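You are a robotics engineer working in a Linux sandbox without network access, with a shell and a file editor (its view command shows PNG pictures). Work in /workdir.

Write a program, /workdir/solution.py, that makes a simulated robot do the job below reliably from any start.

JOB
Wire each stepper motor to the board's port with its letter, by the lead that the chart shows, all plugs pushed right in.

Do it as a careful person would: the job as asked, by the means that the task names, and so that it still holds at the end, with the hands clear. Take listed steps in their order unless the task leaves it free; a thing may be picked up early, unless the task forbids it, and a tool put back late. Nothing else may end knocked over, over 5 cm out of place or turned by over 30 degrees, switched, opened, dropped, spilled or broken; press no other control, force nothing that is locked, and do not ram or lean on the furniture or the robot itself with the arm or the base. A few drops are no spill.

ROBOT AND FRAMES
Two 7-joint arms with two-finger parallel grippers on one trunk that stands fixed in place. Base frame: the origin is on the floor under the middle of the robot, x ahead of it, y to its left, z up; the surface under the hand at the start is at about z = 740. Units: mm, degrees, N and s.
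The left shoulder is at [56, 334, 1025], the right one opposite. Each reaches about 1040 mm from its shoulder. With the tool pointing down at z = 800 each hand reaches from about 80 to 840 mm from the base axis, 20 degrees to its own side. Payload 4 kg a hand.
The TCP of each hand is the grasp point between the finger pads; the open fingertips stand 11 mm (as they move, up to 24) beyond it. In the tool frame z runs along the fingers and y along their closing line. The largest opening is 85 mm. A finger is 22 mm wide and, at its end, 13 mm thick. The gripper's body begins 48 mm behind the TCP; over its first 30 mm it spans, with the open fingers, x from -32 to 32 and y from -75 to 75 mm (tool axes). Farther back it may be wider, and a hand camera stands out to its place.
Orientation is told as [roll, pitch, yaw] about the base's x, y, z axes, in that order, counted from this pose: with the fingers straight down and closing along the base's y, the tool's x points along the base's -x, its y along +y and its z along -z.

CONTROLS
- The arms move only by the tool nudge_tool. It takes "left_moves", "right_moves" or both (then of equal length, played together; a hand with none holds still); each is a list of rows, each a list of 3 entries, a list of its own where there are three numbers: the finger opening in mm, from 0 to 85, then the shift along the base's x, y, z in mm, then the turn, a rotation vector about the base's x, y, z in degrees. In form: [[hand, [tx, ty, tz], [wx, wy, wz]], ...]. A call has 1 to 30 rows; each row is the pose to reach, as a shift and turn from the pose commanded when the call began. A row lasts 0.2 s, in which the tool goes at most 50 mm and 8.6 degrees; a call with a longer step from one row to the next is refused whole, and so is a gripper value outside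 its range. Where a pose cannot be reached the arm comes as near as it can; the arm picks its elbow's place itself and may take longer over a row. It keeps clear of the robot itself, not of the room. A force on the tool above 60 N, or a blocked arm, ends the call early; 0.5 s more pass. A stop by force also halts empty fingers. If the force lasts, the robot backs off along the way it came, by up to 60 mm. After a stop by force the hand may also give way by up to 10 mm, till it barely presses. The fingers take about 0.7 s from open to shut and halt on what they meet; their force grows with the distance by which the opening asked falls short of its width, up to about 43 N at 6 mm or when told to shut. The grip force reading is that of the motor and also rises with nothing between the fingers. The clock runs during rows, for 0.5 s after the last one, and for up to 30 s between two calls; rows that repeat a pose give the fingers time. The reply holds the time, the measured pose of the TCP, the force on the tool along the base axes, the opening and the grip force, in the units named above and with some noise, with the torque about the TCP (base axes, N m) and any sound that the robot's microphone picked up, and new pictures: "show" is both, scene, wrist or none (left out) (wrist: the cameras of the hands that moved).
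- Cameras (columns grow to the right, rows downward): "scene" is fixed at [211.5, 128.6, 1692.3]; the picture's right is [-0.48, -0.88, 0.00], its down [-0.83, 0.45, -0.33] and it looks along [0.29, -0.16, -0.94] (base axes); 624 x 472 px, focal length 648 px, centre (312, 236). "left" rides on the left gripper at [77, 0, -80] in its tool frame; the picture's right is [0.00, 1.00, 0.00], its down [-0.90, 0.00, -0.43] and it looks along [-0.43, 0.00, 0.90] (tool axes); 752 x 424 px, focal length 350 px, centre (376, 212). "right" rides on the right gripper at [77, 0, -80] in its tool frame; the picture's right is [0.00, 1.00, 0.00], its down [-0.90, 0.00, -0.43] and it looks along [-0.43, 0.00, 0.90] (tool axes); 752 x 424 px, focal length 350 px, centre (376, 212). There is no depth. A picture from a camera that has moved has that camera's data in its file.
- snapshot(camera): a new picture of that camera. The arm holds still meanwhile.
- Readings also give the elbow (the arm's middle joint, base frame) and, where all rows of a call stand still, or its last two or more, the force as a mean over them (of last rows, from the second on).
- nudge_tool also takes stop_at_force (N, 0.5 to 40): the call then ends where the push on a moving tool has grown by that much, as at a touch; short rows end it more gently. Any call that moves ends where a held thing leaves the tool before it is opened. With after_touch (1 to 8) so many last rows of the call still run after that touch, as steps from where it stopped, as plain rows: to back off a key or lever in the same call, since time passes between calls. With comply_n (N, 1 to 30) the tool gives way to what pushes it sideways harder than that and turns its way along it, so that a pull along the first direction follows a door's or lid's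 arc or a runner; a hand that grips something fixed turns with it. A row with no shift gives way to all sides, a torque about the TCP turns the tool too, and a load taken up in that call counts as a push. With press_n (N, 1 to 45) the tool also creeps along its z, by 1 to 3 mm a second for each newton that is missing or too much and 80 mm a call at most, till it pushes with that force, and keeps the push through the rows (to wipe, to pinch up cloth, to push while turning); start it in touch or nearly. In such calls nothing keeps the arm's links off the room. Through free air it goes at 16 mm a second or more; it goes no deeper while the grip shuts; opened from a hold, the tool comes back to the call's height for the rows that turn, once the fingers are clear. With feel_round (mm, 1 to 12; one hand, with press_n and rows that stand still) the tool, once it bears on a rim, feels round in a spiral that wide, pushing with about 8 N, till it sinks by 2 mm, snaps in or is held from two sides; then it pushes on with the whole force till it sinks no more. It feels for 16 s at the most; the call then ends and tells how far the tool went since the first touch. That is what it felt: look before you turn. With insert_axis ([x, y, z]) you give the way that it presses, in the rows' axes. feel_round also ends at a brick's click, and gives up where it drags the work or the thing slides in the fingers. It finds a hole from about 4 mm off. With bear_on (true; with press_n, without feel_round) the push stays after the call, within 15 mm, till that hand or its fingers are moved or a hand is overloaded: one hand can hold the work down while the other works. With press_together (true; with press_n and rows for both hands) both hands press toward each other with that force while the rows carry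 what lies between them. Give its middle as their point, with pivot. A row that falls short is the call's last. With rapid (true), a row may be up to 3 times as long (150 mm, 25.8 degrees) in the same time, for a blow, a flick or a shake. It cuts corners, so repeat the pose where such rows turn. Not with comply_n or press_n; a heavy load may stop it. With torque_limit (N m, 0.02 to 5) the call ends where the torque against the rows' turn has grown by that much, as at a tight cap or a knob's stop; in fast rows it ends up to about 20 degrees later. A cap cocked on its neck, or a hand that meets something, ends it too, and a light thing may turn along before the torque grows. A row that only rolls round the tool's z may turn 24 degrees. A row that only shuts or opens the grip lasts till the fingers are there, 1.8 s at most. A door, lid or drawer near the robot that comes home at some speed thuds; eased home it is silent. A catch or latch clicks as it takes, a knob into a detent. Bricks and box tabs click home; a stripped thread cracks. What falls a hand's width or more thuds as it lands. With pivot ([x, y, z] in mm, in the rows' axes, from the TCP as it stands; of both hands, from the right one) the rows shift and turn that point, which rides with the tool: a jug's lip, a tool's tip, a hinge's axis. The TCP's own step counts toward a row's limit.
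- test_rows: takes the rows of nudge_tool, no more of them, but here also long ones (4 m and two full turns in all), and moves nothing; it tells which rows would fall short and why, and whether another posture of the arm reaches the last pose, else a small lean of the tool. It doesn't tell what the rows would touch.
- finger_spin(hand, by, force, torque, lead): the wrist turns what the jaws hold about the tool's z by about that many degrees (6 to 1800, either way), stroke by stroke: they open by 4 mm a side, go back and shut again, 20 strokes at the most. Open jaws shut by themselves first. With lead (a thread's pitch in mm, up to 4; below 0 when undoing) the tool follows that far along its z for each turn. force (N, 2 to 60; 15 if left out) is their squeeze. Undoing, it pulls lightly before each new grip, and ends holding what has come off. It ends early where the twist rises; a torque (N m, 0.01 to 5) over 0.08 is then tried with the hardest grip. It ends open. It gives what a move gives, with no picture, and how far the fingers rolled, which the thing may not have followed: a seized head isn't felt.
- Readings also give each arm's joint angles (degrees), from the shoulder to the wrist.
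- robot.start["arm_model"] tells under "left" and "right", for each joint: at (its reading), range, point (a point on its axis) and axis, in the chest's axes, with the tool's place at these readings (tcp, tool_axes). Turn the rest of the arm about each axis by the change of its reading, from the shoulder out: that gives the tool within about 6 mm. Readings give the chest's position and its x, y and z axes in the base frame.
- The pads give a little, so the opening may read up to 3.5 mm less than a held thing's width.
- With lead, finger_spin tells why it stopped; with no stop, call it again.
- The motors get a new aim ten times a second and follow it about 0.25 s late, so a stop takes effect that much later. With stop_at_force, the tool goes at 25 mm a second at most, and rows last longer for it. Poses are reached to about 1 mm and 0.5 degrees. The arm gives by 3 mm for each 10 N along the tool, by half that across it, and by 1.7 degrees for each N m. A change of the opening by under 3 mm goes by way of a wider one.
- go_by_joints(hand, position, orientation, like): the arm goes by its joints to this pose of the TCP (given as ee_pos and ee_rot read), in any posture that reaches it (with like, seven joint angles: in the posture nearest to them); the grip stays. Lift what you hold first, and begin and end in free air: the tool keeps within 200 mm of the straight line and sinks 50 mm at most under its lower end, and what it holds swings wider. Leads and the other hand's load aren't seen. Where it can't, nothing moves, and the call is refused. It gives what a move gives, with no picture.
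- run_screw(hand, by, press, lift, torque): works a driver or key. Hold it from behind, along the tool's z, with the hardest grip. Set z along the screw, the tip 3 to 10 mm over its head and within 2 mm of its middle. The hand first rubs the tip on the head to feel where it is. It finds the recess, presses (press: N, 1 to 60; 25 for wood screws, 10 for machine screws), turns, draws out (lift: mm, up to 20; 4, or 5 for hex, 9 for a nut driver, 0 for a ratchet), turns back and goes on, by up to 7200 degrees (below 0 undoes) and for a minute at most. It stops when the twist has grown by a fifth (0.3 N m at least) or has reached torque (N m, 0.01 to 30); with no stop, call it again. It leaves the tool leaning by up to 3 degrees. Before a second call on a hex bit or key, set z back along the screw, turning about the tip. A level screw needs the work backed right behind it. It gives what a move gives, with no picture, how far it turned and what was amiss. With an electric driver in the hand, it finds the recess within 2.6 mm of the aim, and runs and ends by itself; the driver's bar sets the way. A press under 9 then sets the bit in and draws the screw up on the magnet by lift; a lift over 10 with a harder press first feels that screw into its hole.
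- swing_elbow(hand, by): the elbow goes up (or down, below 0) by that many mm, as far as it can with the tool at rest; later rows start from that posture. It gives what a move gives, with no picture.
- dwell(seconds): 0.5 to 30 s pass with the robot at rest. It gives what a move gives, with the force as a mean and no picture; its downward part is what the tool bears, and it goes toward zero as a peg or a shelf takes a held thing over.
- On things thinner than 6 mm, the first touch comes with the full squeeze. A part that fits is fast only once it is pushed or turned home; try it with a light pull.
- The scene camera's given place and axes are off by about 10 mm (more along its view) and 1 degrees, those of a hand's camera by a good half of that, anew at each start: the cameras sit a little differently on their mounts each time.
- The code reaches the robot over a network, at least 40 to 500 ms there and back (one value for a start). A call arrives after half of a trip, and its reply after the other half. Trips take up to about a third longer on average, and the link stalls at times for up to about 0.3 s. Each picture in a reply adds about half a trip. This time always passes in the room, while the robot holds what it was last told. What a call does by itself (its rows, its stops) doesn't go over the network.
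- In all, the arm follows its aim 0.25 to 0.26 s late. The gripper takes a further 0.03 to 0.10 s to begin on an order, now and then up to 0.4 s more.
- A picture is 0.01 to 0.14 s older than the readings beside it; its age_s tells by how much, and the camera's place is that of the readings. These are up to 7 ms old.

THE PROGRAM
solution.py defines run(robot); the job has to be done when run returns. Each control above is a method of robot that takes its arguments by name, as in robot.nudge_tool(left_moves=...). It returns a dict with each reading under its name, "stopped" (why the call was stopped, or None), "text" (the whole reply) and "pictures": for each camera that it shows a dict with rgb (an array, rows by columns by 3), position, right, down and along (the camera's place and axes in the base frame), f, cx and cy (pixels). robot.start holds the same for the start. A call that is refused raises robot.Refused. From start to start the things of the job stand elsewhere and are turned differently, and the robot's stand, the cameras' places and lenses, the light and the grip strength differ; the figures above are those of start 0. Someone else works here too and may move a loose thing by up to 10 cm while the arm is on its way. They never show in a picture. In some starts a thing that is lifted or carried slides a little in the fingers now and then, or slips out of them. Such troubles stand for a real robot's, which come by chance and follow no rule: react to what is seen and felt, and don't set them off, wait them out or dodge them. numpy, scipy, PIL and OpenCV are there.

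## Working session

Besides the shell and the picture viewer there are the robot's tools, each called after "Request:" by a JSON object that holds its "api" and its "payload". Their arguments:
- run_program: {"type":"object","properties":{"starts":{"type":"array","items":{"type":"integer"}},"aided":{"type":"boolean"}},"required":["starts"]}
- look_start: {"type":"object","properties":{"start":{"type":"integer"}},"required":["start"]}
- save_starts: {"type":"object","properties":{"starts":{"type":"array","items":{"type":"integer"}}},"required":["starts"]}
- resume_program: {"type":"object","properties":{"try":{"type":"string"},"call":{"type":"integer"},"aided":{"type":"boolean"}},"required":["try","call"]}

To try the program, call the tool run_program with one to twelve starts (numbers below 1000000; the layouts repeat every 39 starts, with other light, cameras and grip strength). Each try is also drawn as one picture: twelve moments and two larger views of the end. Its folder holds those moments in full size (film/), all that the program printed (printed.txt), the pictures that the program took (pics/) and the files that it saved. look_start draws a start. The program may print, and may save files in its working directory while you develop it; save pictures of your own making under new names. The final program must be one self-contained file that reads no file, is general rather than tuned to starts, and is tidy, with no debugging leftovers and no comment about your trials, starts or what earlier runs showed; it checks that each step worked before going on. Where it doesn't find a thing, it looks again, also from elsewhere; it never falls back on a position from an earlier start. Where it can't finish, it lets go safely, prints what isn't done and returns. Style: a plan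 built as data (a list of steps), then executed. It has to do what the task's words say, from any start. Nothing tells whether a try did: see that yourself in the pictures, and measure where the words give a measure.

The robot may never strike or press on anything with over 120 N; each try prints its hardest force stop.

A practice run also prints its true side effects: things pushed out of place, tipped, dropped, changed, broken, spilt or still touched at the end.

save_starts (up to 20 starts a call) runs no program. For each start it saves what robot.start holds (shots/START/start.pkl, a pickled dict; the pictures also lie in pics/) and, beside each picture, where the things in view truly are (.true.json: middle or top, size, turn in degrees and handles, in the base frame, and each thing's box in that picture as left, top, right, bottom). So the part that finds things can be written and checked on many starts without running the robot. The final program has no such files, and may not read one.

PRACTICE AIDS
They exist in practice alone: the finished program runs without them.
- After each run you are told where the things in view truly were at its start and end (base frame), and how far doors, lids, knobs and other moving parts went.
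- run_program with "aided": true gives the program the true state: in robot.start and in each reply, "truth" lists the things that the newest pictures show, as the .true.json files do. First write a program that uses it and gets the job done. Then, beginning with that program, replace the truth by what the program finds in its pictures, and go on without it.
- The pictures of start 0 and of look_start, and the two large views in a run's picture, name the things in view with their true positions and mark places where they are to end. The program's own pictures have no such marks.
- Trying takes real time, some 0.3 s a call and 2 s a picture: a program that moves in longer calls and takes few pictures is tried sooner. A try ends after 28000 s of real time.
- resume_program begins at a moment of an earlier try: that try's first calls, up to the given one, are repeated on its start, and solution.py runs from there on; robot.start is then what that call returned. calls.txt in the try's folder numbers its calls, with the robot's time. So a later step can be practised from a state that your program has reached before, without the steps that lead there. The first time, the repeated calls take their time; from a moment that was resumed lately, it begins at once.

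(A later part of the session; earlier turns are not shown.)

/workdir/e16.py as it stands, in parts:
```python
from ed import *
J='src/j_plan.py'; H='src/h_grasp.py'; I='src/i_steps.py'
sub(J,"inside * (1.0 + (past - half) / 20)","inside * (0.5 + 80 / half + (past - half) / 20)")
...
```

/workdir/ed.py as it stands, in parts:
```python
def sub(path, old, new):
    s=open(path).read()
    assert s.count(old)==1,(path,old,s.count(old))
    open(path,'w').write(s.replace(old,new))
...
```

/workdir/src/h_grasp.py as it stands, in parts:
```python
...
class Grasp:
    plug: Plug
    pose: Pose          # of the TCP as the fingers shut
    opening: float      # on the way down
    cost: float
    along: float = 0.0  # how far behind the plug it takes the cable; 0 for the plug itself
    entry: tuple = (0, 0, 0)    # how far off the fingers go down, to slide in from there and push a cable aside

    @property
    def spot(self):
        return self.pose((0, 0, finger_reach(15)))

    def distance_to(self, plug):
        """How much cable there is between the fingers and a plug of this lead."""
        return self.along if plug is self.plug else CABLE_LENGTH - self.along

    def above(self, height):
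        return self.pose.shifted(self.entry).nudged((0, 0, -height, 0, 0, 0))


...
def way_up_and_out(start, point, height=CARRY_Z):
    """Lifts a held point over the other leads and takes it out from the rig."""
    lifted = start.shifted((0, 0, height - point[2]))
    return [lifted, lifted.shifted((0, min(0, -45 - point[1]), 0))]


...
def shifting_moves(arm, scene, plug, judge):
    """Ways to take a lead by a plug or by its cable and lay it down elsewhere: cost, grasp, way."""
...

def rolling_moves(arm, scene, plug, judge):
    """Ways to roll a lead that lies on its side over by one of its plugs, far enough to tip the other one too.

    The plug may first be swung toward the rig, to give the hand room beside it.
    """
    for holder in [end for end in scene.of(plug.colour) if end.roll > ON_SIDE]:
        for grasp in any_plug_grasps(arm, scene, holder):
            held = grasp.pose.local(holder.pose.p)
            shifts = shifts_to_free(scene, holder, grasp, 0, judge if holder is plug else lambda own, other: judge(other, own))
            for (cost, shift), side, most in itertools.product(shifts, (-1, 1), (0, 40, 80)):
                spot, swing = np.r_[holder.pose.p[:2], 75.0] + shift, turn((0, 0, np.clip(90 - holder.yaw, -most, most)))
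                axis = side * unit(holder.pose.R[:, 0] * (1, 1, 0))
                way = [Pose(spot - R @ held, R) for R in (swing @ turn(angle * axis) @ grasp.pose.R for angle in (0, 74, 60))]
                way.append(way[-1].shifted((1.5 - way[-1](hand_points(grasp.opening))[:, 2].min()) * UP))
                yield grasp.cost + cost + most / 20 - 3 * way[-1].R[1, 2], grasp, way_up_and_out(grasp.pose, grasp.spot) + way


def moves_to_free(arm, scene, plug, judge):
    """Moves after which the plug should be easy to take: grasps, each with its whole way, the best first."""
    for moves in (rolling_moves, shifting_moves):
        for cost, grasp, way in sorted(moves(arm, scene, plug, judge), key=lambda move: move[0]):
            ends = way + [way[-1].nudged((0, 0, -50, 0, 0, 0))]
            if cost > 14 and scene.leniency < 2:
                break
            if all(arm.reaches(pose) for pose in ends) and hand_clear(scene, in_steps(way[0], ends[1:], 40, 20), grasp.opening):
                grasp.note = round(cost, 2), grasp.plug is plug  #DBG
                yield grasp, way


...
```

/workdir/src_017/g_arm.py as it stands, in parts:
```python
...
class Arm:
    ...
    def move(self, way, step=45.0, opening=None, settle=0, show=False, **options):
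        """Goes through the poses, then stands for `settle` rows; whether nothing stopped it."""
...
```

```bash
cd /workdir && cat src/i_steps.py src/j_plan.py
```

```text
# ---------------------------------------------------------------- the steps

SEARCH_PLACES = ((450, -330, 1130), (480, -60, 1130), (430, 150, 1130))    # of the TCP, in the base frame
OVERVIEW = ((0, -140, 340), 90, 0)                                         # the camera's place, the yaw and the lean
RIG_VIEWS = (((0, -115, 250), 140, 0), ((-150, -110, 190), 90, 12), ((-50, -105, 250), 35, 0), ((140, -120, 190), 90, 15))
CHART_VIEWS = (((0, -70, 260), 90, 24), ((-70, -50, 270), 90, 22), ((70, -90, 230), 90, 30),
               ((-130, -70, 220), 90, 22), ((130, -70, 220), 90, 22))
LEAD_VIEWS = (((-120, -205, 340), 90, -3), ((0, -275, 300), 90, 8), ((130, -205, 340), 90, -3))
MORE_LEAD_VIEWS = (((210, -190, 300), 60, 0), ((0, -190, 230), 90, 10), ((-220, -190, 300), 120, 0))
SAFE_Z = 125.0
AIMS = ((0, 0, 0), (0, 0, 0), (1.5, 0, 0), (-1.5, 0, 0), (0, 0, 1.5), (0, 0, -1.5), (0, 0, 0))


@dataclass
class Job:
    arm: Arm
    rig_pictures: list = field(default_factory=list)
    wiring: dict = field(default_factory=dict)      # socket: colour
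    names: dict = field(default_factory=dict)       # socket: what it is called
    scene: Scene = None                             # None once anything may have been moved
    grip: Pose = None                               # of what the fingers hold, in the tool frame
    doubted: tuple = (0, 0, 0)                      # where a plug last looked different from close by
    failures: Counter = field(default_factory=Counter)
    moves: Counter = field(default_factory=Counter)
    repeats: Counter = field(default_factory=Counter)   # pushes of a plug that was in already

    def partner(self, socket):
        return next(s for s, colour in self.wiring.items() if colour == self.wiring[socket] and s != socket)

    def plug_for(self, socket):
        """The plug that is in a socket or is to go there: a lead's left plug goes into its left socket."""
        plugs, partner = self.scene.of(self.wiring[socket]), self.partner(socket)
        fitting = [plug for plug in plugs if plug.socket == socket] or [plug for plug in plugs if plug.socket != partner]
        return max(fitting, key=lambda plug: np.sign(socket - partner) * plug.pose((20, 0, 0))[0], default=None)


def park_left_hand(job):
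    job.arm.park_other_hand()


def find_rig(job):
    """Finds the rig roughly: in the first pictures, or else by looking over the bench."""
    arm, sight = job.arm, job.arm.sight
    sight.rig, sight.mount = Sight().rig, np.zeros(6)
    first, places = arm.first_pictures, [Pose(sight.rig.local(place), tool_turn(0)) for place in SEARCH_PLACES]
    pictures = [Picture(first.pop(name), sight) for name in ("left", "right") if name in first]
    while True:
        score, rig = spot_rig(pictures, (600, 0), 950, 8.0, np.arange(-180, 0, 3.0)) if pictures else (0, None)
        trace("NOTE rig", round(score, 2))  #DBG
        if score > 0.25:
            sight.rig = sight.rig @ rig
            return
        if not places:
            raise Setback("the rig is not in view")
        pictures.append(arm.look([places.pop(0)], opening=85))


def measure_rig(job):
    """Fits the rig's pose and the camera's mounting to pictures from several sides."""
    arm, sight = job.arm, job.arm.sight
    overview = arm.viewpoint(*OVERVIEW)
    arm.take_posture(overview)
    pictures = [arm.look([overview], opening=85)]
    sight.rig = sight.rig @ spot_rig(pictures, (0, 0), 330, 3.0, np.arange(-5, 5.1, 1))[1]
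    agreements = calibrate(sight, pictures)
    for view in RIG_VIEWS:
        if agreements[-1] < 0.5:
            break
        pictures.append(arm.look([arm.viewpoint(*view)]))
        agreements = calibrate(sight, pictures)
    trace("calibrated", np.round(agreements, 2), sight.rig.p.round(2), round(heading(sight.rig.R[:, 0]), 2), sight.mount.round(2))  #DBG
    if min(agreements) < 0.5:
        raise Setback("the rig's shape does not fit the pictures")
    job.rig_pictures = pictures


def read_wiring(job):
    """Reads the chart and the letters on the motors and ports: which colour goes into which socket."""
    pictures = []
    for view in CHART_VIEWS:
        pictures.append(job.arm.look([job.arm.viewpoint(*view)], opening=85))
        colours, labels = read_chart(pictures), [read(job.rig_pictures + pictures) for read in (read_motors, read_ports)]
        if colours and all(labels):
            for letter, (kind, sockets) in itertools.product(LETTERS, zip(("motor", "port"), labels)):
                job.wiring[sockets[letter]], job.names[sockets[letter]] = colours[letter], f"{kind} {letter}"
            return
    raise Setback("the chart or a label cannot be read")


def rise(arm, height=SAFE_Z):
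    """The way straight up to where the hand passes over everything."""
    return [arm.pose.shifted((0, 0, max(0.0, height - arm.pose.p[2])))]


def survey(job):
    """Sees how the leads lie now, from three places, and from others while a plug is missing or doubtful."""
    arm = job.arm
    if job.scene is not None:
        return
    if not arm.in_posture:
        arm.move(rise(arm, 2 * SAFE_Z))
        arm.take_posture(arm.viewpoint(*OVERVIEW))
    order = 1 if arm.pose.p[0] < 0 else -1
    pictures = [arm.look(rise(arm) + [arm.viewpoint(*view)], opening=85) for view in LEAD_VIEWS[::order]]
    leads = {colour: find_plugs(pictures, colour) for colour in COLOURS}
    for view in MORE_LEAD_VIEWS[::order]:
        doubtful = [colour for colour in COLOURS if min([plug.score for plug in leads[colour]], default=0) < 1.1]
        if doubtful:
            trace("NOTE doubtful", doubtful)  #DBG
            pictures.append(arm.look([arm.viewpoint(*view)]))
            leads.update({colour: find_plugs(pictures, colour) for colour in doubtful})
    job.scene = Scene(pictures, [plug for plugs in leads.values() for plug in plugs])
    debug_scene(job)  #DBG


def best_few(options):
    return list(itertools.islice(options, 12))


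def first_in_reach(job, options, skip=0):
    """The first grasp, with its way, that the arm can follow from here; after failures a later one."""
    for grasp, way in options[skip:] + options[:skip]:
        if job.arm.can_follow([grasp.above(HOVER + 60), grasp.pose] + way):
            return grasp, way
        trace("NOTE out of reach", debug_tool(grasp.pose))  #DBG
    raise Setback("the arm cannot reach the lead")


def look_closer(job, grasp):
    """Hovers over the grasp and sets it right by a close picture; the lead has to lie where it was seen."""
    arm, plug, scene, job.scene = job.arm, grasp.plug, job.scene, None
    picture = arm.look([grasp.above(HOVER + 60), grasp.above(HOVER)], opening=grasp.opening)
    if grasp.along:
        stretch = plug.cable[int(grasp.along / TRACE_STEP):][:4]
        across = np.arange(-4, 4.1, 0.5)[:, None] * unit(np.cross(UP, stretch[-1] - stretch[0]))
        shown = evidence([picture], [picture.masks[plug.colour]], across[:, None] + densely(stretch), 0.0).mean(1)
        trace("closer cable", plug.colour, shown.round(1))  #DBG
        if shown.max() < 0.3:
            raise Setback(f"the {plug.colour} lead is no longer where it lay")
        grasp.pose = grasp.pose.shifted(np.average(across, 0, shown ** 2))
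        return
    level, likeness = search_plug([picture], plug.colour, plug.pose.p[None], 4.0)
    pose, agreements = fit_pose(scene.pictures + [picture], PLUGS[plug.colour], plug.pose, (2, 2, 2, 4, 4, 4))
    trace("closer", plug.colour, round(likeness, 2), np.round(level.gap(plug.pose), 1), np.round(agreements, 2), debug_pose(pose))  #DBG
    if likeness < 0.85 or (agreements[-1] < 0.35 and np.linalg.norm(job.doubted - plug.pose.p) > 8):
        job.doubted = plug.pose.p
        raise Setback(f"the {plug.colour} plug is no longer where it lay")
    if plug.roll < 10 and pose.p[2] < 8.0 and abs(pose.R[2, 0]) < 0.1:
        pose = flat_pose(*pose.p[:2], PLUG_HALF[2], heading(pose.R[:, 0]))
    grasp.pose, plug.pose = grasp.pose.shifted((pose.p - plug.pose.p) * (1, 1, 0)), pose


def go_down(job, grasp):
    """Looks, then goes down feeling for anything in the way: to the bench for a cable, to the right height for a plug."""
    arm = job.arm
    trace("grasp", grasp.plug.colour, debug_tool(grasp.pose), grasp.opening, grasp.along, round(grasp.cost, 2))  #DBG
    trace("NOTE slide", np.round(grasp.entry)) if np.any(grasp.entry) else None  #DBG
    look_closer(job, grasp)
    arm.go([grasp.above(24)], step=20)
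    untouched = arm.move([grasp.above(-1.5 if grasp.along else 0)], step=5, stop_at_force=6)
    if untouched and np.any(grasp.entry):
        untouched = arm.move([grasp.pose], step=5, stop_at_force=6)
    if untouched and not grasp.along and arm.pose.gap(grasp.pose)[0] > 1.2:
        arm.move([grasp.pose], settle=1, stop_at_force=6)
    trace("down", (arm.pose.p - grasp.pose.p).round(1))  #DBG
    if arm.pose.gap(grasp.pose)[0] > 4.5:
        raise Setback("the fingers met something on the way down")


def take(job, grasp, widths):
    """Goes down to a grasp and shuts the fingers on something that wide."""
    arm = job.arm
    go_down(job, grasp)
    arm.move([arm.pose], opening=0, settle=2)
    if not widths[0] < arm.width < widths[1]:
        raise Setback(f"the fingers shut to {arm.width} mm")
    job.grip = Pose((0, 0, finger_reach(15))) if grasp.along else held_pose(grasp.plug, arm.pose)


def carry(job, way, step=25.0, **options):
    """A move with something in the fingers, which has to stay there."""
    width = job.arm.width
    arrived = job.arm.move(way, step=step, **options)
    if arrived and job.arm.pose.gap(way[-1])[0] > 6:
        arrived = job.arm.move(way[-1:], step=step, **options)
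    if job.arm.width < 0.6 * width - 0.5:
        job.grip = None
        raise Setback("the lead slipped out of the fingers")
    if not arrived or job.arm.pose.gap(way[-1])[0] > 12:
        raise Setback(f"the arm stopped on its way ({job.arm.reading['stopped']})")


def draw_from_under(job, scene, plug):
    """Draws the held plug back from under any cable that lies over its front, which it would else take along."""
    x, y, z = plug.pose.local(lead_points([other for other in scene.plugs if other.colour != plug.colour])).T
    if np.any((x > -12) & (x < 26) & (abs(y) < 9) & (z * plug.pose.R[2, 2] > -2) & (plug.roll < ON_SIDE)):
        trace("NOTE drawn")  #DBG
        carry(job, [job.arm.pose.shifted(2 * UP - 24 * unit(plug.pose.R[:, 0] * (1, 1, 0)))], step=8)


def check_grip(job, colour):
    """Fits the held plug in the newest picture, since it may have slid in the fingers; whether that worked."""
    arm = job.arm
    picture = Picture(arm.reading["pictures"]["right"], arm.sight, 15.0, True)
    pose, agreements = fit_pose([picture], HELD_PLUGS[colour], arm.pose @ job.grip, (0.7, 0.05, 0.5, 2, 2, 0.1), 12, True)
    grip = arm.pose.inverse() @ pose
    trace("in hand", debug_pose(job.grip.inverse() @ grip), np.round(agreements, 2), grip.p.round(1))  #DBG
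    if agreements[0] > 0.4:
        job.grip = grip
    return agreements[0] > 0.4


def depth(job):
    """How far the held plug has come toward the sockets."""
    return job.arm.pose(job.grip.p)[1]


def is_in(job):
    return job.arm.heard("snap") or depth(job) > SEATED_Y - 1.5


def press(job, force, **options):
    job.arm.move([job.arm.pose], settle=3, press_n=force, insert_axis=job.arm.sight.rig.R[:, 1].tolist(), **options)


def push(job):
    """Pushes the held plug straight on till it meets something, and harder once its tip is in; whether it went in."""
    arm = job.arm
    arm.sounds.clear()
    trace("lined up", debug_pose(arm.pose @ job.grip))  #DBG
    arm.move([arm.pose.shifted((0, SEATED_Y + 28 - depth(job), 0))], step=3, stop_at_force=22)
    trace("pushed", debug_pose(arm.pose @ job.grip), arm.sounds)  #DBG
    if not is_in(job) and depth(job) > ENTRY_Y + 3:
        press(job, 28)
        trace("pressed", debug_pose(arm.pose @ job.grip), arm.sounds)  #DBG
    return is_in(job)


def insert(job, socket):
    """Lines the held plug up by a picture and pushes it in; after a miss it aims a little off, and at last feels round."""
    arm = job.arm
    for tries, aim in enumerate(AIMS):
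        if tries:
            carry(job, [arm.pose.shifted((0, -26 - depth(job), 0)), before_socket(socket, job.grip, STAND_OFF_Y)],
                  step=10, settle=2, show=True)
        if not check_grip(job, job.wiring[socket]) and tries:
            raise Setback("the plug has turned in the fingers")
        for y in (-28.0, -23.0):
            carry(job, [before_socket(socket, job.grip, y).shifted(aim)], step=10)
        if push(job):
            return
    press(job, 20, feel_round=4)
    trace("felt", debug_pose(arm.pose @ job.grip), arm.sounds)  #DBG
    if not is_in(job):
        raise Setback("the plug did not go in")
    arm.move([before_socket(socket, job.grip, depth(job) + 1)], step=5)


def let_go(job, opening):
    """Opens the fingers a little and draws them off along their length."""
    arm, job.grip = job.arm, None
    arm.move([arm.pose], opening=opening, settle=1)
    arm.move([arm.pose.nudged((0, 0, -50, 0, 0, 0))], step=20)


def rake_out(job, socket, options):
    """Draws a plug that lies too near the rig for the fingers away from it."""
    arm = job.arm
    grasp, way = first_in_reach(job, options, job.failures[socket])
    go_down(job, grasp)
    job.moves[socket] += 1
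    if not arm.move([arm.pose.shifted((way[0].p - grasp.pose.p) * (1, 1, 0))], step=5, stop_at_force=12):
        raise Setback("the lead does not come away from the rig")
    arm.go([arm.pose.shifted((0, 4, 6))] + rise(arm, 100), step=20)


def lay_free(job, socket, options):
    """Moves a plug that cannot be taken as it lies to where it can, flat on the bench."""
    arm, scene = job.arm, job.scene
    grasp, way = first_in_reach(job, options, job.failures[socket])
    trace("move", debug_tool(way[-1]), grasp.note)  #DBG
    take(job, grasp, (1.0, 9.0) if grasp.along else (11.0, 21.0))
    job.moves[socket] += 1
    if not grasp.along:
        draw_from_under(job, scene, grasp.plug)
    carry(job, [arm.pose.shifted((way[0].p[2] - arm.pose.p[2]) * UP)] + way[1:-1] + [way[-1].shifted(12 * UP)])
    arm.move(way[-1:], step=5, stop_at_force=5)
    let_go(job, max(18, grasp.opening))
    lifted = rise(arm, 100)[0]
    arm.go([lifted, Pose(lifted.p, way[2].R)])


def connect(job, socket):
    """Picks up the socket's plug and pushes it right in."""
    arm, scene, plug = job.arm, job.scene, job.plug_for(socket)
    was_in, spots = plug.socket == socket, spots_round_loops(scene, plug, socket)
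    trace("NOTE round", np.round(spots).tolist()) if spots else None  #DBG
    grasp, _ = first_in_reach(job, best_few(grasps_for_socket(arm, scene, plug, socket)))
    job.repeats[socket] += was_in
    take(job, grasp, (13.9, 17.0))
    if not was_in:
        draw_from_under(job, scene, plug)
        carry(job, way_to_socket(arm.pose, job.grip, socket, spots), settle=2, show=True)
        insert(job, socket)
    elif not arm.move([before_socket(socket, job.grip, depth(job))], step=5) or not push(job):
        raise Setback("the plug does not go any farther in")
    press(job, 15)
    trace("seated", debug_pose(arm.pose @ job.grip), arm.sounds)  #DBG
    let_go(job, 24)


def recover(job):
    """After a setback: lays down what the fingers hold, away from the rig, and lifts the hand clear."""
    arm = job.arm
    if job.grip is not None:
        _, y, z = arm.pose(job.grip.p)
        out = arm.pose.shifted((0, min(0, -100 - y), 0))
        arm.move([out, out.shifted((0, 0, min(0, 24 - z)))], step=20)
        arm.move([arm.pose.shifted((0, 0, 7.0 - arm.pose(job.grip.p)[2]))], step=5, stop_at_force=4)
    if arm.pose.p[2] < SAFE_Z - 10:
        let_go(job, max(24, arm.opening))


def clear_hand(job):
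    arm = job.arm
    arm.go(rise(arm) + [arm.viewpoint(*OVERVIEW)], opening=85)


# ---------------------------------------------------------------- the plan

MOST_PLANS = 60
MOST_FAILURES = 8       # at one socket
MOST_MOVES = 6          # of one plug
WORTH_A_MOVE = 2.0      # the trouble that makes it better to lay a plug elsewhere first


@dataclass
class Step:
    action: object
    arguments: tuple = ()


PREPARATION = [Step(park_left_hand), Step(find_rig), Step(measure_rig), Step(read_wiring)]


def open_sockets(job):
    """The sockets that their plug is not right in; once there are none, those where a cable has pulled it askew."""
    home = {plug.socket: plug for plug in job.scene.plugs if plug.is_home and job.wiring[plug.socket] == plug.colour}
    return [socket for socket in job.wiring if socket not in home] \
        or [socket for socket, plug in home.items() if abs(plug.yaw - 90) > 5 and job.repeats[socket] < 2]


def loop_of(job, colour):
    """The line, seen from above, in which a lead hangs or will hang once wired.  A narrow loop bulges outward."""
    a, b = (SOCKET_X[socket] for socket in job.wiring if job.wiring[socket] == colour)
    if colour in job.scene.wired_colours():
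        first, second = sorted(job.scene.of(colour), key=lambda plug: abs(plug.pose.p[0] - a))
        line = np.r_[first.cable, second.cable[::-1]][:, :2]
    else:
        angles, half = np.linspace(0, np.pi, 61), abs(a - b) / 2
        deep = min(137, 205 - half)
        across, out = np.sign((a - b) * np.cos(angles)) * abs(np.cos(angles)) ** 0.8, abs(np.sin(angles)) ** 0.8
        bulge = max(0, deep - half) * out * (0.22 * across + 0.12 * np.sign(a + b))
        line = np.c_[(a + b) / 2 + half * across + bulge, -33 - deep * out]
    return np.r_[[(a, 20), (a, -10)], line, [(b, -10), (b, 20)]]


def loops_without(job, colours, plug):
    return [loop_of(job, colour) for colour in colours if colour != plug.colour]


def loop_room(places, loops):
    """How much room the fingers have beside the loops' strands when they take a plug at these places."""
    strands = np.concatenate([np.zeros((0, 2))] + loops)
    return (abs(strands - places[..., None, :]) - (13, 27)).max(-1).min(-1, initial=99.0)


def depth_in(places, loop):
    """How far places lie inside a loop; below zero outside it."""
    rays = loop - places[..., None, :]
    winding = wrap(np.diff(np.degrees(np.arctan2(rays[..., 1], rays[..., 0])))).sum(-1)
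    return nearest(places, loop) * np.where(abs(winding) > 180, 1, -1)


def hook_trouble(job, socket, places, loops, doubt):
    """How far a plug carried from these places to its socket drags the loops that its cable passes under.

    From inside a loop it stays hooked round the strand that it crosses.  From outside it can go round the loop's tip,
    but that pulls at any other loop that it starts in.
    """
    x, y, side = places[..., 0], places[..., 1], np.sign(job.partner(socket) - socket)
    cost = hooked = detour = 0.0
    for loop in loops:
        middle, half = (loop[0, 0] + loop[-1, 0]) / 2, abs(loop[0, 0] - loop[-1, 0]) / 2
        inside = np.interp(depth_in(places, loop), (-doubt, doubt), (0, 1))
        under = np.interp(y - loop[:, 1].min(), (-15, 70), (0, 1))
        before, past = (1 - inside) * under * (side * (middle - x) > 0), side * (SOCKET_X[socket] - middle)
        if past > half:
            cost = cost + inside * (0.5 + 80 / half + (past - half) / 20) + before * (0.7 + (past - half) / 100)
            hooked, detour = np.maximum(hooked, inside), np.maximum(detour, before)
        else:
            cost = cost + inside * 0.3 + before * (0.5 + max(0, past + half) / 50)
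    return cost + 1.5 * hooked * detour


def first_end_trouble(job, socket, loops, places):
    """How awkward it is to take a socket's plug from these places, once these loops are wired."""
    covered = np.interp(loop_room(places, loops), (-5, 12), (1, 0)) * np.interp(places[..., 1], (-120, -60), (4, 5))
    return covered + hook_trouble(job, socket, places, loops, 8)


def far_end_trouble(job, socket, loops, loose, places):
    """The same for a plug that is first pulled or pushed from these places, as its lead's other plug goes in."""
    caught = np.interp(loop_room(places, loops), (-10, 5), (1, 0))
    places = sprung_out(places, job.partner(socket))
    x, y = places[..., 0], places[..., 1]
    covered = np.interp(loop_room(places, loops), (-15, 20), (1, 0)) * np.interp(y, (-170, -60), (5, 8))
    return caught + covered + hook_trouble(job, socket, places, loops, 15) + 3.0 * ((x > 305) & (y > -150)) \
        + np.interp(overhang(places), (-30, -10), (0, 8)) + np.interp(nearest(places, loose), (12, 28), (1.0, 0)) \
        + np.interp(y, (-60, -30), (0, 2.5))


def judges_for(job, sockets, later):
    """For the sockets of one lead, wired in this order ahead of the `later` colours: how awkward places are for their plugs."""
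    loops = loops_without(job, set(COLOURS) - later, job.plug_for(sockets[0]))
    loose = lead_points([plug for plug in job.scene.plugs if plug.colour in later])
    judges = partial(first_end_trouble, job, sockets[0], loops), partial(far_end_trouble, job, sockets[-1], loops, loose)
    return dict(zip(sockets, judges))


def outlook(job, socket, judge):
    """The trouble if a socket's plug is left where it lies, and the trouble if it is laid in a better place now."""
    plug = job.plug_for(socket)
    costs = judge(np.array([plug.pose.p[:2]] + [(plug.pose.p[0], y) for y in (-100, -135, -170, -210)]))
    getting_out = first_end_trouble(job, socket, loops_without(job, job.scene.wired_colours(), plug), plug.pose.p[:2]) / 3
    movable = plug.socket is None and job.moves[socket] + job.failures[socket] < 3
    return costs[0], costs[1:].min() + WORTH_A_MOVE + getting_out if movable else np.inf


def trouble(job, sockets, later):
    """How awkward it will be to wire one lead into these sockets, in this order, ahead of the `later` colours."""
    lies_under = sum((job.wiring[sockets[0]], other) in job.scene.crossings for other in later)
    return 2.0 * lies_under + 0.5 * (sockets[-1] in MOTORS) \
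        + sum(min(outlook(job, socket, judge)) for socket, judge in judges_for(job, sockets, later).items())


def wiring_order(job, sockets, ready):
    """The sockets, lead by lead, in the order in which wired leads get least in the way of the loose ones."""
    @lru_cache
    def best(colours, first):
        options = []
        for colour in colours:
            later = colours - {colour}
            rest, then = best(later, False) if later else (0.0, ())
            for order in itertools.permutations(s for s in sockets if job.wiring[s] == colour):
                now = 2.0 * (order[0] not in ready) + 5.0 * len(order) + job.failures[order[0]] + job.moves[order[0]] / 2
                options.append((trouble(job, order, later) + first * now + rest, order + then))
        return min(options, default=(0.0, ()))

    trace("order", np.round(best(frozenset(job.wiring[socket] for socket in sockets), True)[0], 1), best(frozenset(job.wiring[socket] for socket in sockets), True)[1], ready)  #DBG
    return list(best(frozenset(job.wiring[socket] for socket in sockets), True)[1])


def freeing_plan(job, socket, judges, gain=None):
    """The steps, if there are any, that move a socket's plug; with `gain`, only so that the judges see that much of one."""
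    arm, scene, plug = job.arm, job.scene, job.plug_for(socket)
    own, other = judges[socket], judges.get(job.partner(socket), lambda places: 0.0)

    def judge(places, end_places):
        cost = own(places) + other(end_places) - other(scene.other_end(plug).pose.p[:2])
        return cost if gain is None else np.where(cost < own(plug.pose.p[:2]) - gain, cost, np.inf)

    ways = [(lay_free, moves_to_free(arm, scene, plug, judge))]
    if gain is None:
        ways.insert((job.moves[socket] + job.failures[socket]) % 3 // 2, (rake_out, rakes(arm, scene, plug)))
    for action, moves in ways:
        if job.moves[socket] < MOST_MOVES and (options := best_few(moves)):
            return [Step(action, (socket, options)), Step(survey)]
    return []


def staging_plan(job, judged):
    """The steps, if any, that lay a plug out of the way of trouble before the leads ahead of it are wired."""
    for socket, judges in judged.items():
        left, moved = outlook(job, socket, judges[socket])
        trace("NOTE stage", socket, round(left, 1), round(moved, 1)) if left > moved else None  #DBG
        if left > moved and (plan := freeing_plan(job, socket, judges, 1.0)):
            return plan
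    return []


def plan_from(job, socket, judged):
    """The steps that begin with this socket: a move of its plug, or of one beside it, if that is called for; or the wiring."""
    scene, plug, far_end = job.scene, job.plug_for(socket), job.plug_for(job.partner(socket))
    ready = is_ready(job.arm, scene, plug, socket)
    if not ready or job.failures[socket] > 2 * job.moves[socket] + 2:
        beside = [s for s in judged if s != socket and job.plug_for(s).pose.gap(plug.pose)[0] < 35]
        if plan := next(filter(None, (freeing_plan(job, s, judged[s]) for s in [socket] + beside)), None):
            return plan
    pushed_off = plug.socket is None and far_end.socket is None and overhang(sprung_out(far_end.pose.p[:2], socket)) > -5
    if not ready or (pushed_off and scene.leniency < 2):
        return []
    rest = [(Step(review, (s,)), Step(connect, (s,)), Step(survey)) for s in judged if s != socket]
    return [Step(connect, (socket,)), Step(survey), *itertools.chain(*rest)]


def with_judges(job, order):
    """The sockets in their order, each with the judges for its lead."""
    leads = [(colour, tuple(sockets)) for colour, sockets in itertools.groupby(order, job.wiring.get)]
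    return {socket: judges_for(job, sockets, {colour for colour, _ in leads[k + 1:]})
            for k, (_, sockets) in enumerate(leads) for socket in sockets}


def wiring_plan(job):
    """The steps that are left, from the leads as they lie.

    Plugs that lie on their side, against the rig or where loops will fall are moved first.  After that the plan begins
    with the first socket that can be worked on; other cables are pressed on only to finish a lead or as a last resort.
    """
    arm, scene = job.arm, replace(job.scene, leniency=0)
    plugs = {s: job.plug_for(s) for s in open_sockets(job) if job.plug_for(s) and job.failures[s] + job.repeats[s] < MOST_FAILURES}
    ready = {s for s, plug in plugs.items() if is_ready(arm, scene, plug, s)}
    order = wiring_order(job, list(plugs), ready)
    judged = with_judges(job, order)
    urgent = [s for s in order if s not in ready and job.moves[s] + job.failures[s] < 2
              and (plugs[s].roll > ON_SIDE or plugs[s].pose.p[1] > -60)
              and not is_ready(arm, scene.without_loose_leads(job.wiring[s]), plugs[s], s)]
    begun = [s for s in order[:1] if job.partner(s) not in plugs]
    for sockets, leniency in ((urgent, 0), (None, 0), (begun, 0), (begun, 1), (order, 0), (order, 1), (order, 2)):
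        job.scene = replace(scene, leniency=leniency)
        plans = [staging_plan(job, judged)] if sockets is None else (plan_from(job, socket, judged) for socket in sockets)
        if plan := next(filter(None, plans), None):
            trace("NOTE lenient", leniency) if leniency else None  #DBG
            return plan
    return []


def review(job, socket):
    """Makes sure that this socket is still the one to go on with, now that the leads have been seen anew."""
    if [(step.action, step.arguments[0]) for step in wiring_plan(job)[:1]] != [(connect, socket)]:
        raise Outdated


def execute(job, plan):
    """Carries out the steps in their order, up to the first that fails; whether all worked."""
    for step in plan:
        trace("STEP", step.action.__name__, step.arguments[:1])  #DBG
        try:
            step.action(job, *step.arguments)
        except Outdated:
            return False
        except (Setback, job.arm.robot.Refused) as setback:
            print(step.action.__name__, *(f"({job.names[socket]})" for socket in step.arguments[:1]), "failed:", setback)
            trace("SETBACK", setback)  #DBG
            job.failures.update(step.arguments[:1])
            recover(job)
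            return False
    return True


def report(job):
    if job.scene is None:
        print("Not done: the wiring could not be carried out and checked.")
    elif open_sockets(job):
        print("Not done:", ", ".join(f"the {job.wiring[socket]} plug in {job.names[socket]}" for socket in open_sockets(job)))
    else:
        print("All eight plugs are right in.")


def run(robot):
    job = Job(Arm(robot))
    if any(execute(job, PREPARATION) for _ in range(3)):
        for _ in range(MOST_PLANS):
            plan = wiring_plan(job) if job.scene else [Step(survey)]
            if not plan:
                break
            execute(job, plan)
        execute(job, [Step(survey)])
        execute(job, [Step(clear_hand)])
    report(job)
```

```bash
cd /workdir && cat > e18.py <<'EOF'
from ed import *
H='src/h_grasp.py'; I='src/i_steps.py'; J='src/j_plan.py'
sub(H,"""    entry: tuple = (0, 0, 0)    # how far off the fingers go down, to slide in from there and push a cable aside
""","""    entry: tuple = (0, 0, 0)    # how far off the fingers go down, to slide in from there and push a cable aside
    side: int = 0       # which way round the plug is then rolled, if at all
""")
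sub(H,'''def rolling_moves(arm, scene, plug, judge):
    """Ways to roll a lead that lies on its side over by one of its plugs, far enough to tip the other one too.

    The plug may first be swung toward the rig, to give the hand room beside it.
    """''','''def rolling_moves(arm, scene, plug, judge, last_side):
    """Ways to roll a lead that lies on its side over by one of its plugs, far enough to tip the other one too.

    The plug may first be swung toward the rig, to give the hand room beside it.  A twisted cable undoes a roll to one
    side, so the next goes to the other.
    """''')
sub(H,"""                yield grasp.cost + cost + most / 20 - 3 * way[-1].R[1, 2], grasp, way_up_and_out(grasp.pose, grasp.spot) + way
""","""                whole_cost = grasp.cost + cost + most / 20 - 3 * way[-1].R[1, 2] + 4 * side * last_side
                yield whole_cost, replace(grasp, side=side), way_up_and_out(grasp.pose, grasp.spot) + way
""")
sub(H,"""def moves_to_free(arm, scene, plug, judge):""","""def moves_to_free(arm, scene, plug, judge, last_side):""")
sub(H,"""    for moves in (rolling_moves, shifting_moves):
        for cost, grasp, way in sorted(moves(arm, scene, plug, judge), key=lambda move: move[0]):""","""    for moves in (rolling_moves(arm, scene, plug, judge, last_side), shifting_moves(arm, scene, plug, judge)):
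        for cost, grasp, way in sorted(moves, key=lambda move: move[0]):""")
sub(I,"""    repeats: Counter = field(default_factory=Counter)   # pushes of a plug that was in already
""","""    repeats: Counter = field(default_factory=Counter)   # pushes of a plug that was in already
    sides: Counter = field(default_factory=Counter)     # colour: which way round its lead was last rolled
""")
sub(I,"""    job.moves[socket] += 1
    if not grasp.along:
""","""    job.moves[socket] += 1
    job.sides[grasp.plug.colour] = grasp.side
    if not grasp.along:
""")
sub(J,"moves_to_free(arm, scene, plug, judge))]","moves_to_free(arm, scene, plug, judge, job.sides[plug.colour]))]")
EOF
python e18.py && ./build.sh dev && cat build.sh && cat dev/debug.py && cat seq.sh sl.sh && ls runs | tail -5
```

```text
1793 solution.py
#!/bin/bash
# build.sh final | dev [extra files]
cd /workdir
if [ "$1" = final ]; then cat src/*.py | grep -v '#DBG$' > solution.py
else shift; cat src/*.py dev/debug.py "$@" > solution.py; fi
python3 -m py_compile solution.py && wc -l solution.py


def trace(*a):
    with open("log.txt", "a") as f:
        print(*a, file=f)


def debug_pose(P):
    return P.p.round(1).tolist(), Rotation.from_matrix(P.R).as_euler("xyz", degrees=True).round(1).tolist()


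def debug_tool(P):
    e = Rotation.from_matrix(P.R @ TOOL_DOWN).as_euler("xyz", degrees=True)
    return "%s y%.1f l%.1f r%.1f" % (P.p.round(1).tolist(), e[2], -e[1], e[0])


def debug_truth(arm):
    return sorted((t["name"][0], arm.sight.rig.local(t["centre"]).round(1).tolist(), round(wrap(t["yaw"] - heading(arm.sight.rig.R[:, 0])) + 90))
                  for t in arm.reading.get("truth", []) if "plug" in t["name"])


def debug_scene(job):
    for p in job.scene.plugs:
        trace("   seen", p.colour, debug_pose(p.pose), round(p.score, 2), "socket %s" % p.socket if p.socket is not None else "")
    if "truth" in job.arm.reading:
        trace("   truth", debug_truth(job.arm))


def debug_call(arm):
    r = arm.reading; F = arm.sight.rig.R.T @ np.array(r.get("right_mean force", r["right_ft_force"]))
    extra = [x for x in r["text"].split("\n") if not x.startswith(("left_", "right_", "time", "chest", "truth", "stopped", "stops", "right joints allow", "left joints allow"))]
    shot = "right" in (r.get("pictures") or {})
    if shot:
        import pickle
        arm.log = getattr(arm, "log", []) + [dict(t=r["time"], opening=arm.opening, rig=(arm.sight.rig.p, arm.sight.rig.R), mount=arm.sight.mount,
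                                                 tool=(arm.pose.p, arm.pose.R), truth=r.get("truth"))]
        pickle.dump(arm.log, open("log.pkl", "wb"))
    trace("      t%.1f" % r["time"], debug_tool(arm.pose), "F", F.round(1).tolist(), "o", r["right_opening"],
          "q", np.round(r["right_joint angles"]).astype(int).tolist(), "PIC%d" % (len(arm.log) - 1) if shot else "", (r["stopped"] or "")[:100], extra or "")
    if shot and arm.opening < 5 and "truth" in r:
        trace("   truth", [t for t in debug_truth(arm) if np.linalg.norm(t[1] - arm.pose.p) < 45])
#!/bin/bash
for d in "$@"; do echo -n "${d:5} "; grep -E "^STEP (conn|lay|rake)|^SETBACK|heard: pop|^felt|^pushed.*\[\]$|^NOTE (round|lenient|trapped)" $d/log.txt | sed -E 's/STEP connect \((.),\)/\1/; s/STEP lay_free \((.),\)/L\1/; s/STEP rake_out \((.),\)/R\1/; s/SETBACK.*/!/; s/^felt.*/f/; s/^pushed.*/m/; s/.*heard: pop.*/POP/; s/NOTE round.*/o/; s/NOTE lenient /~/; s/NOTE trapped/T/' | uniq | tr '\n' ' '; tail -1 $d/printed.txt | cut -c1-90; done
#!/bin/bash
# sl.sh RUN [from] [count]: steps with their notes
grep -vE "^STEP (survey|review)|^   (seen|letters|truth)|^calib|^lined|^down|^seated" runs/$1/log.txt | sed -E 's/np.float64//g; s/np.int64//g; s/np.True_/T/g' | python3 -c "
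import sys,re
out=[];pic='';pre=[]
for l in sys.stdin:
    l=l.strip(); m=re.search(r'PIC(\d+)',l)
    if m: pic=m.group(1)
    if re.match(r't\d',l):
        h=re.search(r\"(heard: [^']*|out of reach)\",l)
        if h and out and h.group(1)!='heard: snap': out[-1].append('!'+h.group(1))
        continue
    l=re.sub(r'(\d\d)\.\d\b',r'\1',l.replace(', ',',').replace('heard: ',''))
    if l.startswith('order'): pre=[re.sub(r'[(),]','',l.split('{')[0][5:])]
    elif l.startswith(('NOTE far','NOTE trap','NOTE len')): pre.append(l[5:]) if l[5:] not in pre else 0
    elif l.startswith('STEP'): out.append([l[5:9]+l[-3]+' @'+pic+' <'+' '.join(pre)+'>']); pre=[]
    elif out and not l.startswith(('closer cable','in hand')) and not (l.startswith('pushed') and 'snap' in l):
        out[-1].append(re.sub(r' \(\[.*','',l) if l.startswith('closer') else l)
for o in out[4:][${2:-0}:][:${3:-99}]: print(' | '.join(x for x in o if not x.startswith('closer') or any('SETB' in y for y in o))[:330])
"
017_start139
017_start141
017_start142
017_start149
018_start142
```

Request:
{"api": "resume_program", "payload": {"try": "017_start142", "call": 204}}

```text
start 142: the program ran to its end; ended at 718 s after 95 calls; force stops 0; side effects: none; picture: runs/019_start142/film.png
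truly, at the start (base frame, mm): green motor lead middle [528.0, -142.0, 743.0]; green plug middle [416.0, 1.0, 746.0], turned 43.0 degrees; green plug middle [635.0, -289.0, 746.0], turned -144.0 degrees; red motor lead middle [415.0, -10.0, 746.0]; red plug middle [268.0, 92.0, 746.0], turned 49.0 degrees; red plug middle [587.0, -58.0, 749.0], turned -92.0 degrees; yellow motor lead middle [479.0, -56.0, 744.0]; yellow plug middle [371.0, 90.0, 746.0], turned 37.0 degrees; yellow plug middle [582.0, -206.0, 746.0], turned -145.0 degrees; blue motor lead middle [550.0, -38.0, 743.0]; blue plug middle [450.0, 115.0, 746.0], turned 33.0 degrees; blue plug middle [650.0, -191.0, 746.0], turned -147.0 degrees; wiring chart middle [710.0, 238.0, 873.0], turned -45.0 degrees; printed robot hand middle [818.0, -272.0, 818.0], turned -45.0 degrees
truly, at the end (base frame, mm): green motor lead middle [552.0, -153.0, 753.0]; green plug middle [450.0, -86.0, 749.0], turned 163.0 degrees; green plug middle [704.0, -95.0, 780.0], turned -45.0 degrees; red motor lead middle [432.0, 43.0, 763.0]; red plug middle [477.0, 131.0, 780.0], turned -46.0 degrees; red plug middle [528.0, 81.0, 780.0], turned -45.0 degrees; yellow motor lead middle [578.0, -97.0, 761.0]; yellow plug middle [604.0, 5.0, 780.0], turned -45.0 degrees; yellow plug middle [655.0, -46.0, 780.0], turned -44.0 degrees; blue motor lead middle [473.0, 76.0, 771.0]; blue plug middle [428.0, 181.0, 780.0], turned -45.0 degrees; blue plug middle [579.0, 30.0, 780.0], turned -45.0 degrees; wiring chart middle [710.0, 238.0, 873.0], turned -45.0 degrees; printed robot hand middle [818.0, -272.0, 818.0], turned -45.0 degrees
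Not done: the green plug in port Y
```

```bash
cd /workdir && ./seq.sh runs/019_start142; grep -E "^STEP (lay|conn)|^move|^grasp|seen green|SETB" runs/019_start142/log.txt | cut -c1-150 | head -60; cat t18.py
```

```text
019_start142 L3 Not done: the green plug in port Y
   seen green ([-36.5, -211.2, 8.8], [91.4, -6.3, -179.4]) 1.77 
   seen green ([195.1, -11.4, 40.0], [0.2, -0.3, 90.0]) 1.69 socket 7
STEP lay_free (3,)
move [-12.1, -201.3, 37.9] y109.2 l5.0 r-60.4 (np.float64(3.58), True)
grasp green [-29.5, -211.2, 28.7] y-179.4 l10.0 r0.0 24 0.0 0.0
   seen green ([-6.0, -170.6, 7.8], [88.2, 0.0, 125.8]) 1.77 
   seen green ([195.0, -11.0, 40.0], [-0.0, -0.3, 90.4]) 1.69 socket 7
STEP lay_free (3,)
move [71.2, -177.6, 37.9] y81.3 l5.0 r60.4 (np.float64(-1.72), True)
grasp green [-1.9, -176.3, 27.7] y125.8 l10.0 r0.0 24 0.0 0.0
   seen green ([-24.6, -159.0, 8.3], [89.1, -0.2, 132.6]) 1.77 
   seen green ([195.0, -11.5, 40.0], [0.4, -0.4, 89.8]) 1.69 socket 7
STEP lay_free (3,)
move [6.1, -192.3, 36.3] y132.6 l-0.0 r-60.0 (np.float64(-3.95), True)
grasp green [-22.2, -161.6, 26.6] y132.6 l-0.0 r0.0 24 0.0 0.83
   seen green ([-4.0, -163.1, 8.2], [88.0, -0.4, 122.3]) 1.76 
   seen green ([195.1, -11.2, 40.0], [0.3, -0.3, 89.3]) 1.7 socket 7
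STEP lay_free (3,)
move [113.2, -170.1, 37.9] y81.3 l5.0 r60.4 (np.float64(0.07), True)
grasp green [-0.2, -169.0, 28.0] y122.3 l10.0 r0.0 24 0.0 0.0
   seen green ([22.6, -216.7, 7.5], [89.3, 1.2, 137.8]) 1.77 
   seen green ([195.1, -11.5, 40.0], [0.1, -0.5, 89.5]) 1.69 socket 7
STEP lay_free (3,)
move [-13.5, -205.9, 37.9] y106.5 l5.0 r-60.4 (np.float64(-2.51), True)
grasp green [27.8, -221.4, 27.4] y137.8 l10.0 r0.0 24 0.0 0.0
   seen green ([12.8, -181.6, 8.5], [80.0, 0.5, 113.7]) 1.75 
   seen green ([194.9, -11.4, 40.0], [0.4, -0.5, 88.8]) 1.69 socket 7
STEP lay_free (3,)
move [51.3, -181.0, 37.9] y105.1 l5.0 r60.4 (np.float64(-3.2), True)
grasp green [15.6, -188.0, 28.4] y113.7 l10.0 r0.0 24 0.0 0.0
   seen green ([8.5, -185.3, 8.3], [82.6, -0.0, 118.2]) 1.75 
   seen green ([194.8, -11.9, 40.0], [0.4, -0.2, 89.1]) 1.69 socket 7
# top views of every survey of a run: t18.py RUN [from to]
from t9 import *
import re
def surveys(d):
    out=[];pic=-1;step='';L=open('runs/'+d+'/log.txt').read().split('\n');prev=''
    for l in L:
        m=re.search(r'PIC(\d+)',l)
        if m: pic=int(m.group(1))
        if l.startswith('STEP') and 'survey' not in l: step=l[5:9]+l[-3:-2]
        if l.startswith('STEP survey'): first=pic+1
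        if l.startswith('   seen') and not prev.startswith('   seen'): out.append((first,step))
        prev=l
    return out
if __name__=='__main__':
    ims=[];labs=[]
    for a in sys.argv[1:]:
        d,*ks=a.split(':'); S,P,fs=load_run('runs/'+d); V=surveys(d)
        for k,s in ([V[int(i)] for i in ks[0].split(',')] if ks else V):
            ims.append(top(P[k:k+3],2.0,8)); labs.append(f'{d[9:]} {k} {s}')
    mont(ims,'v/a.png',4,1.0,labels=labs)
```

```bash
cd /workdir
rm -rf src_020 && cp -r src src_020
```

```text
(no output)
```

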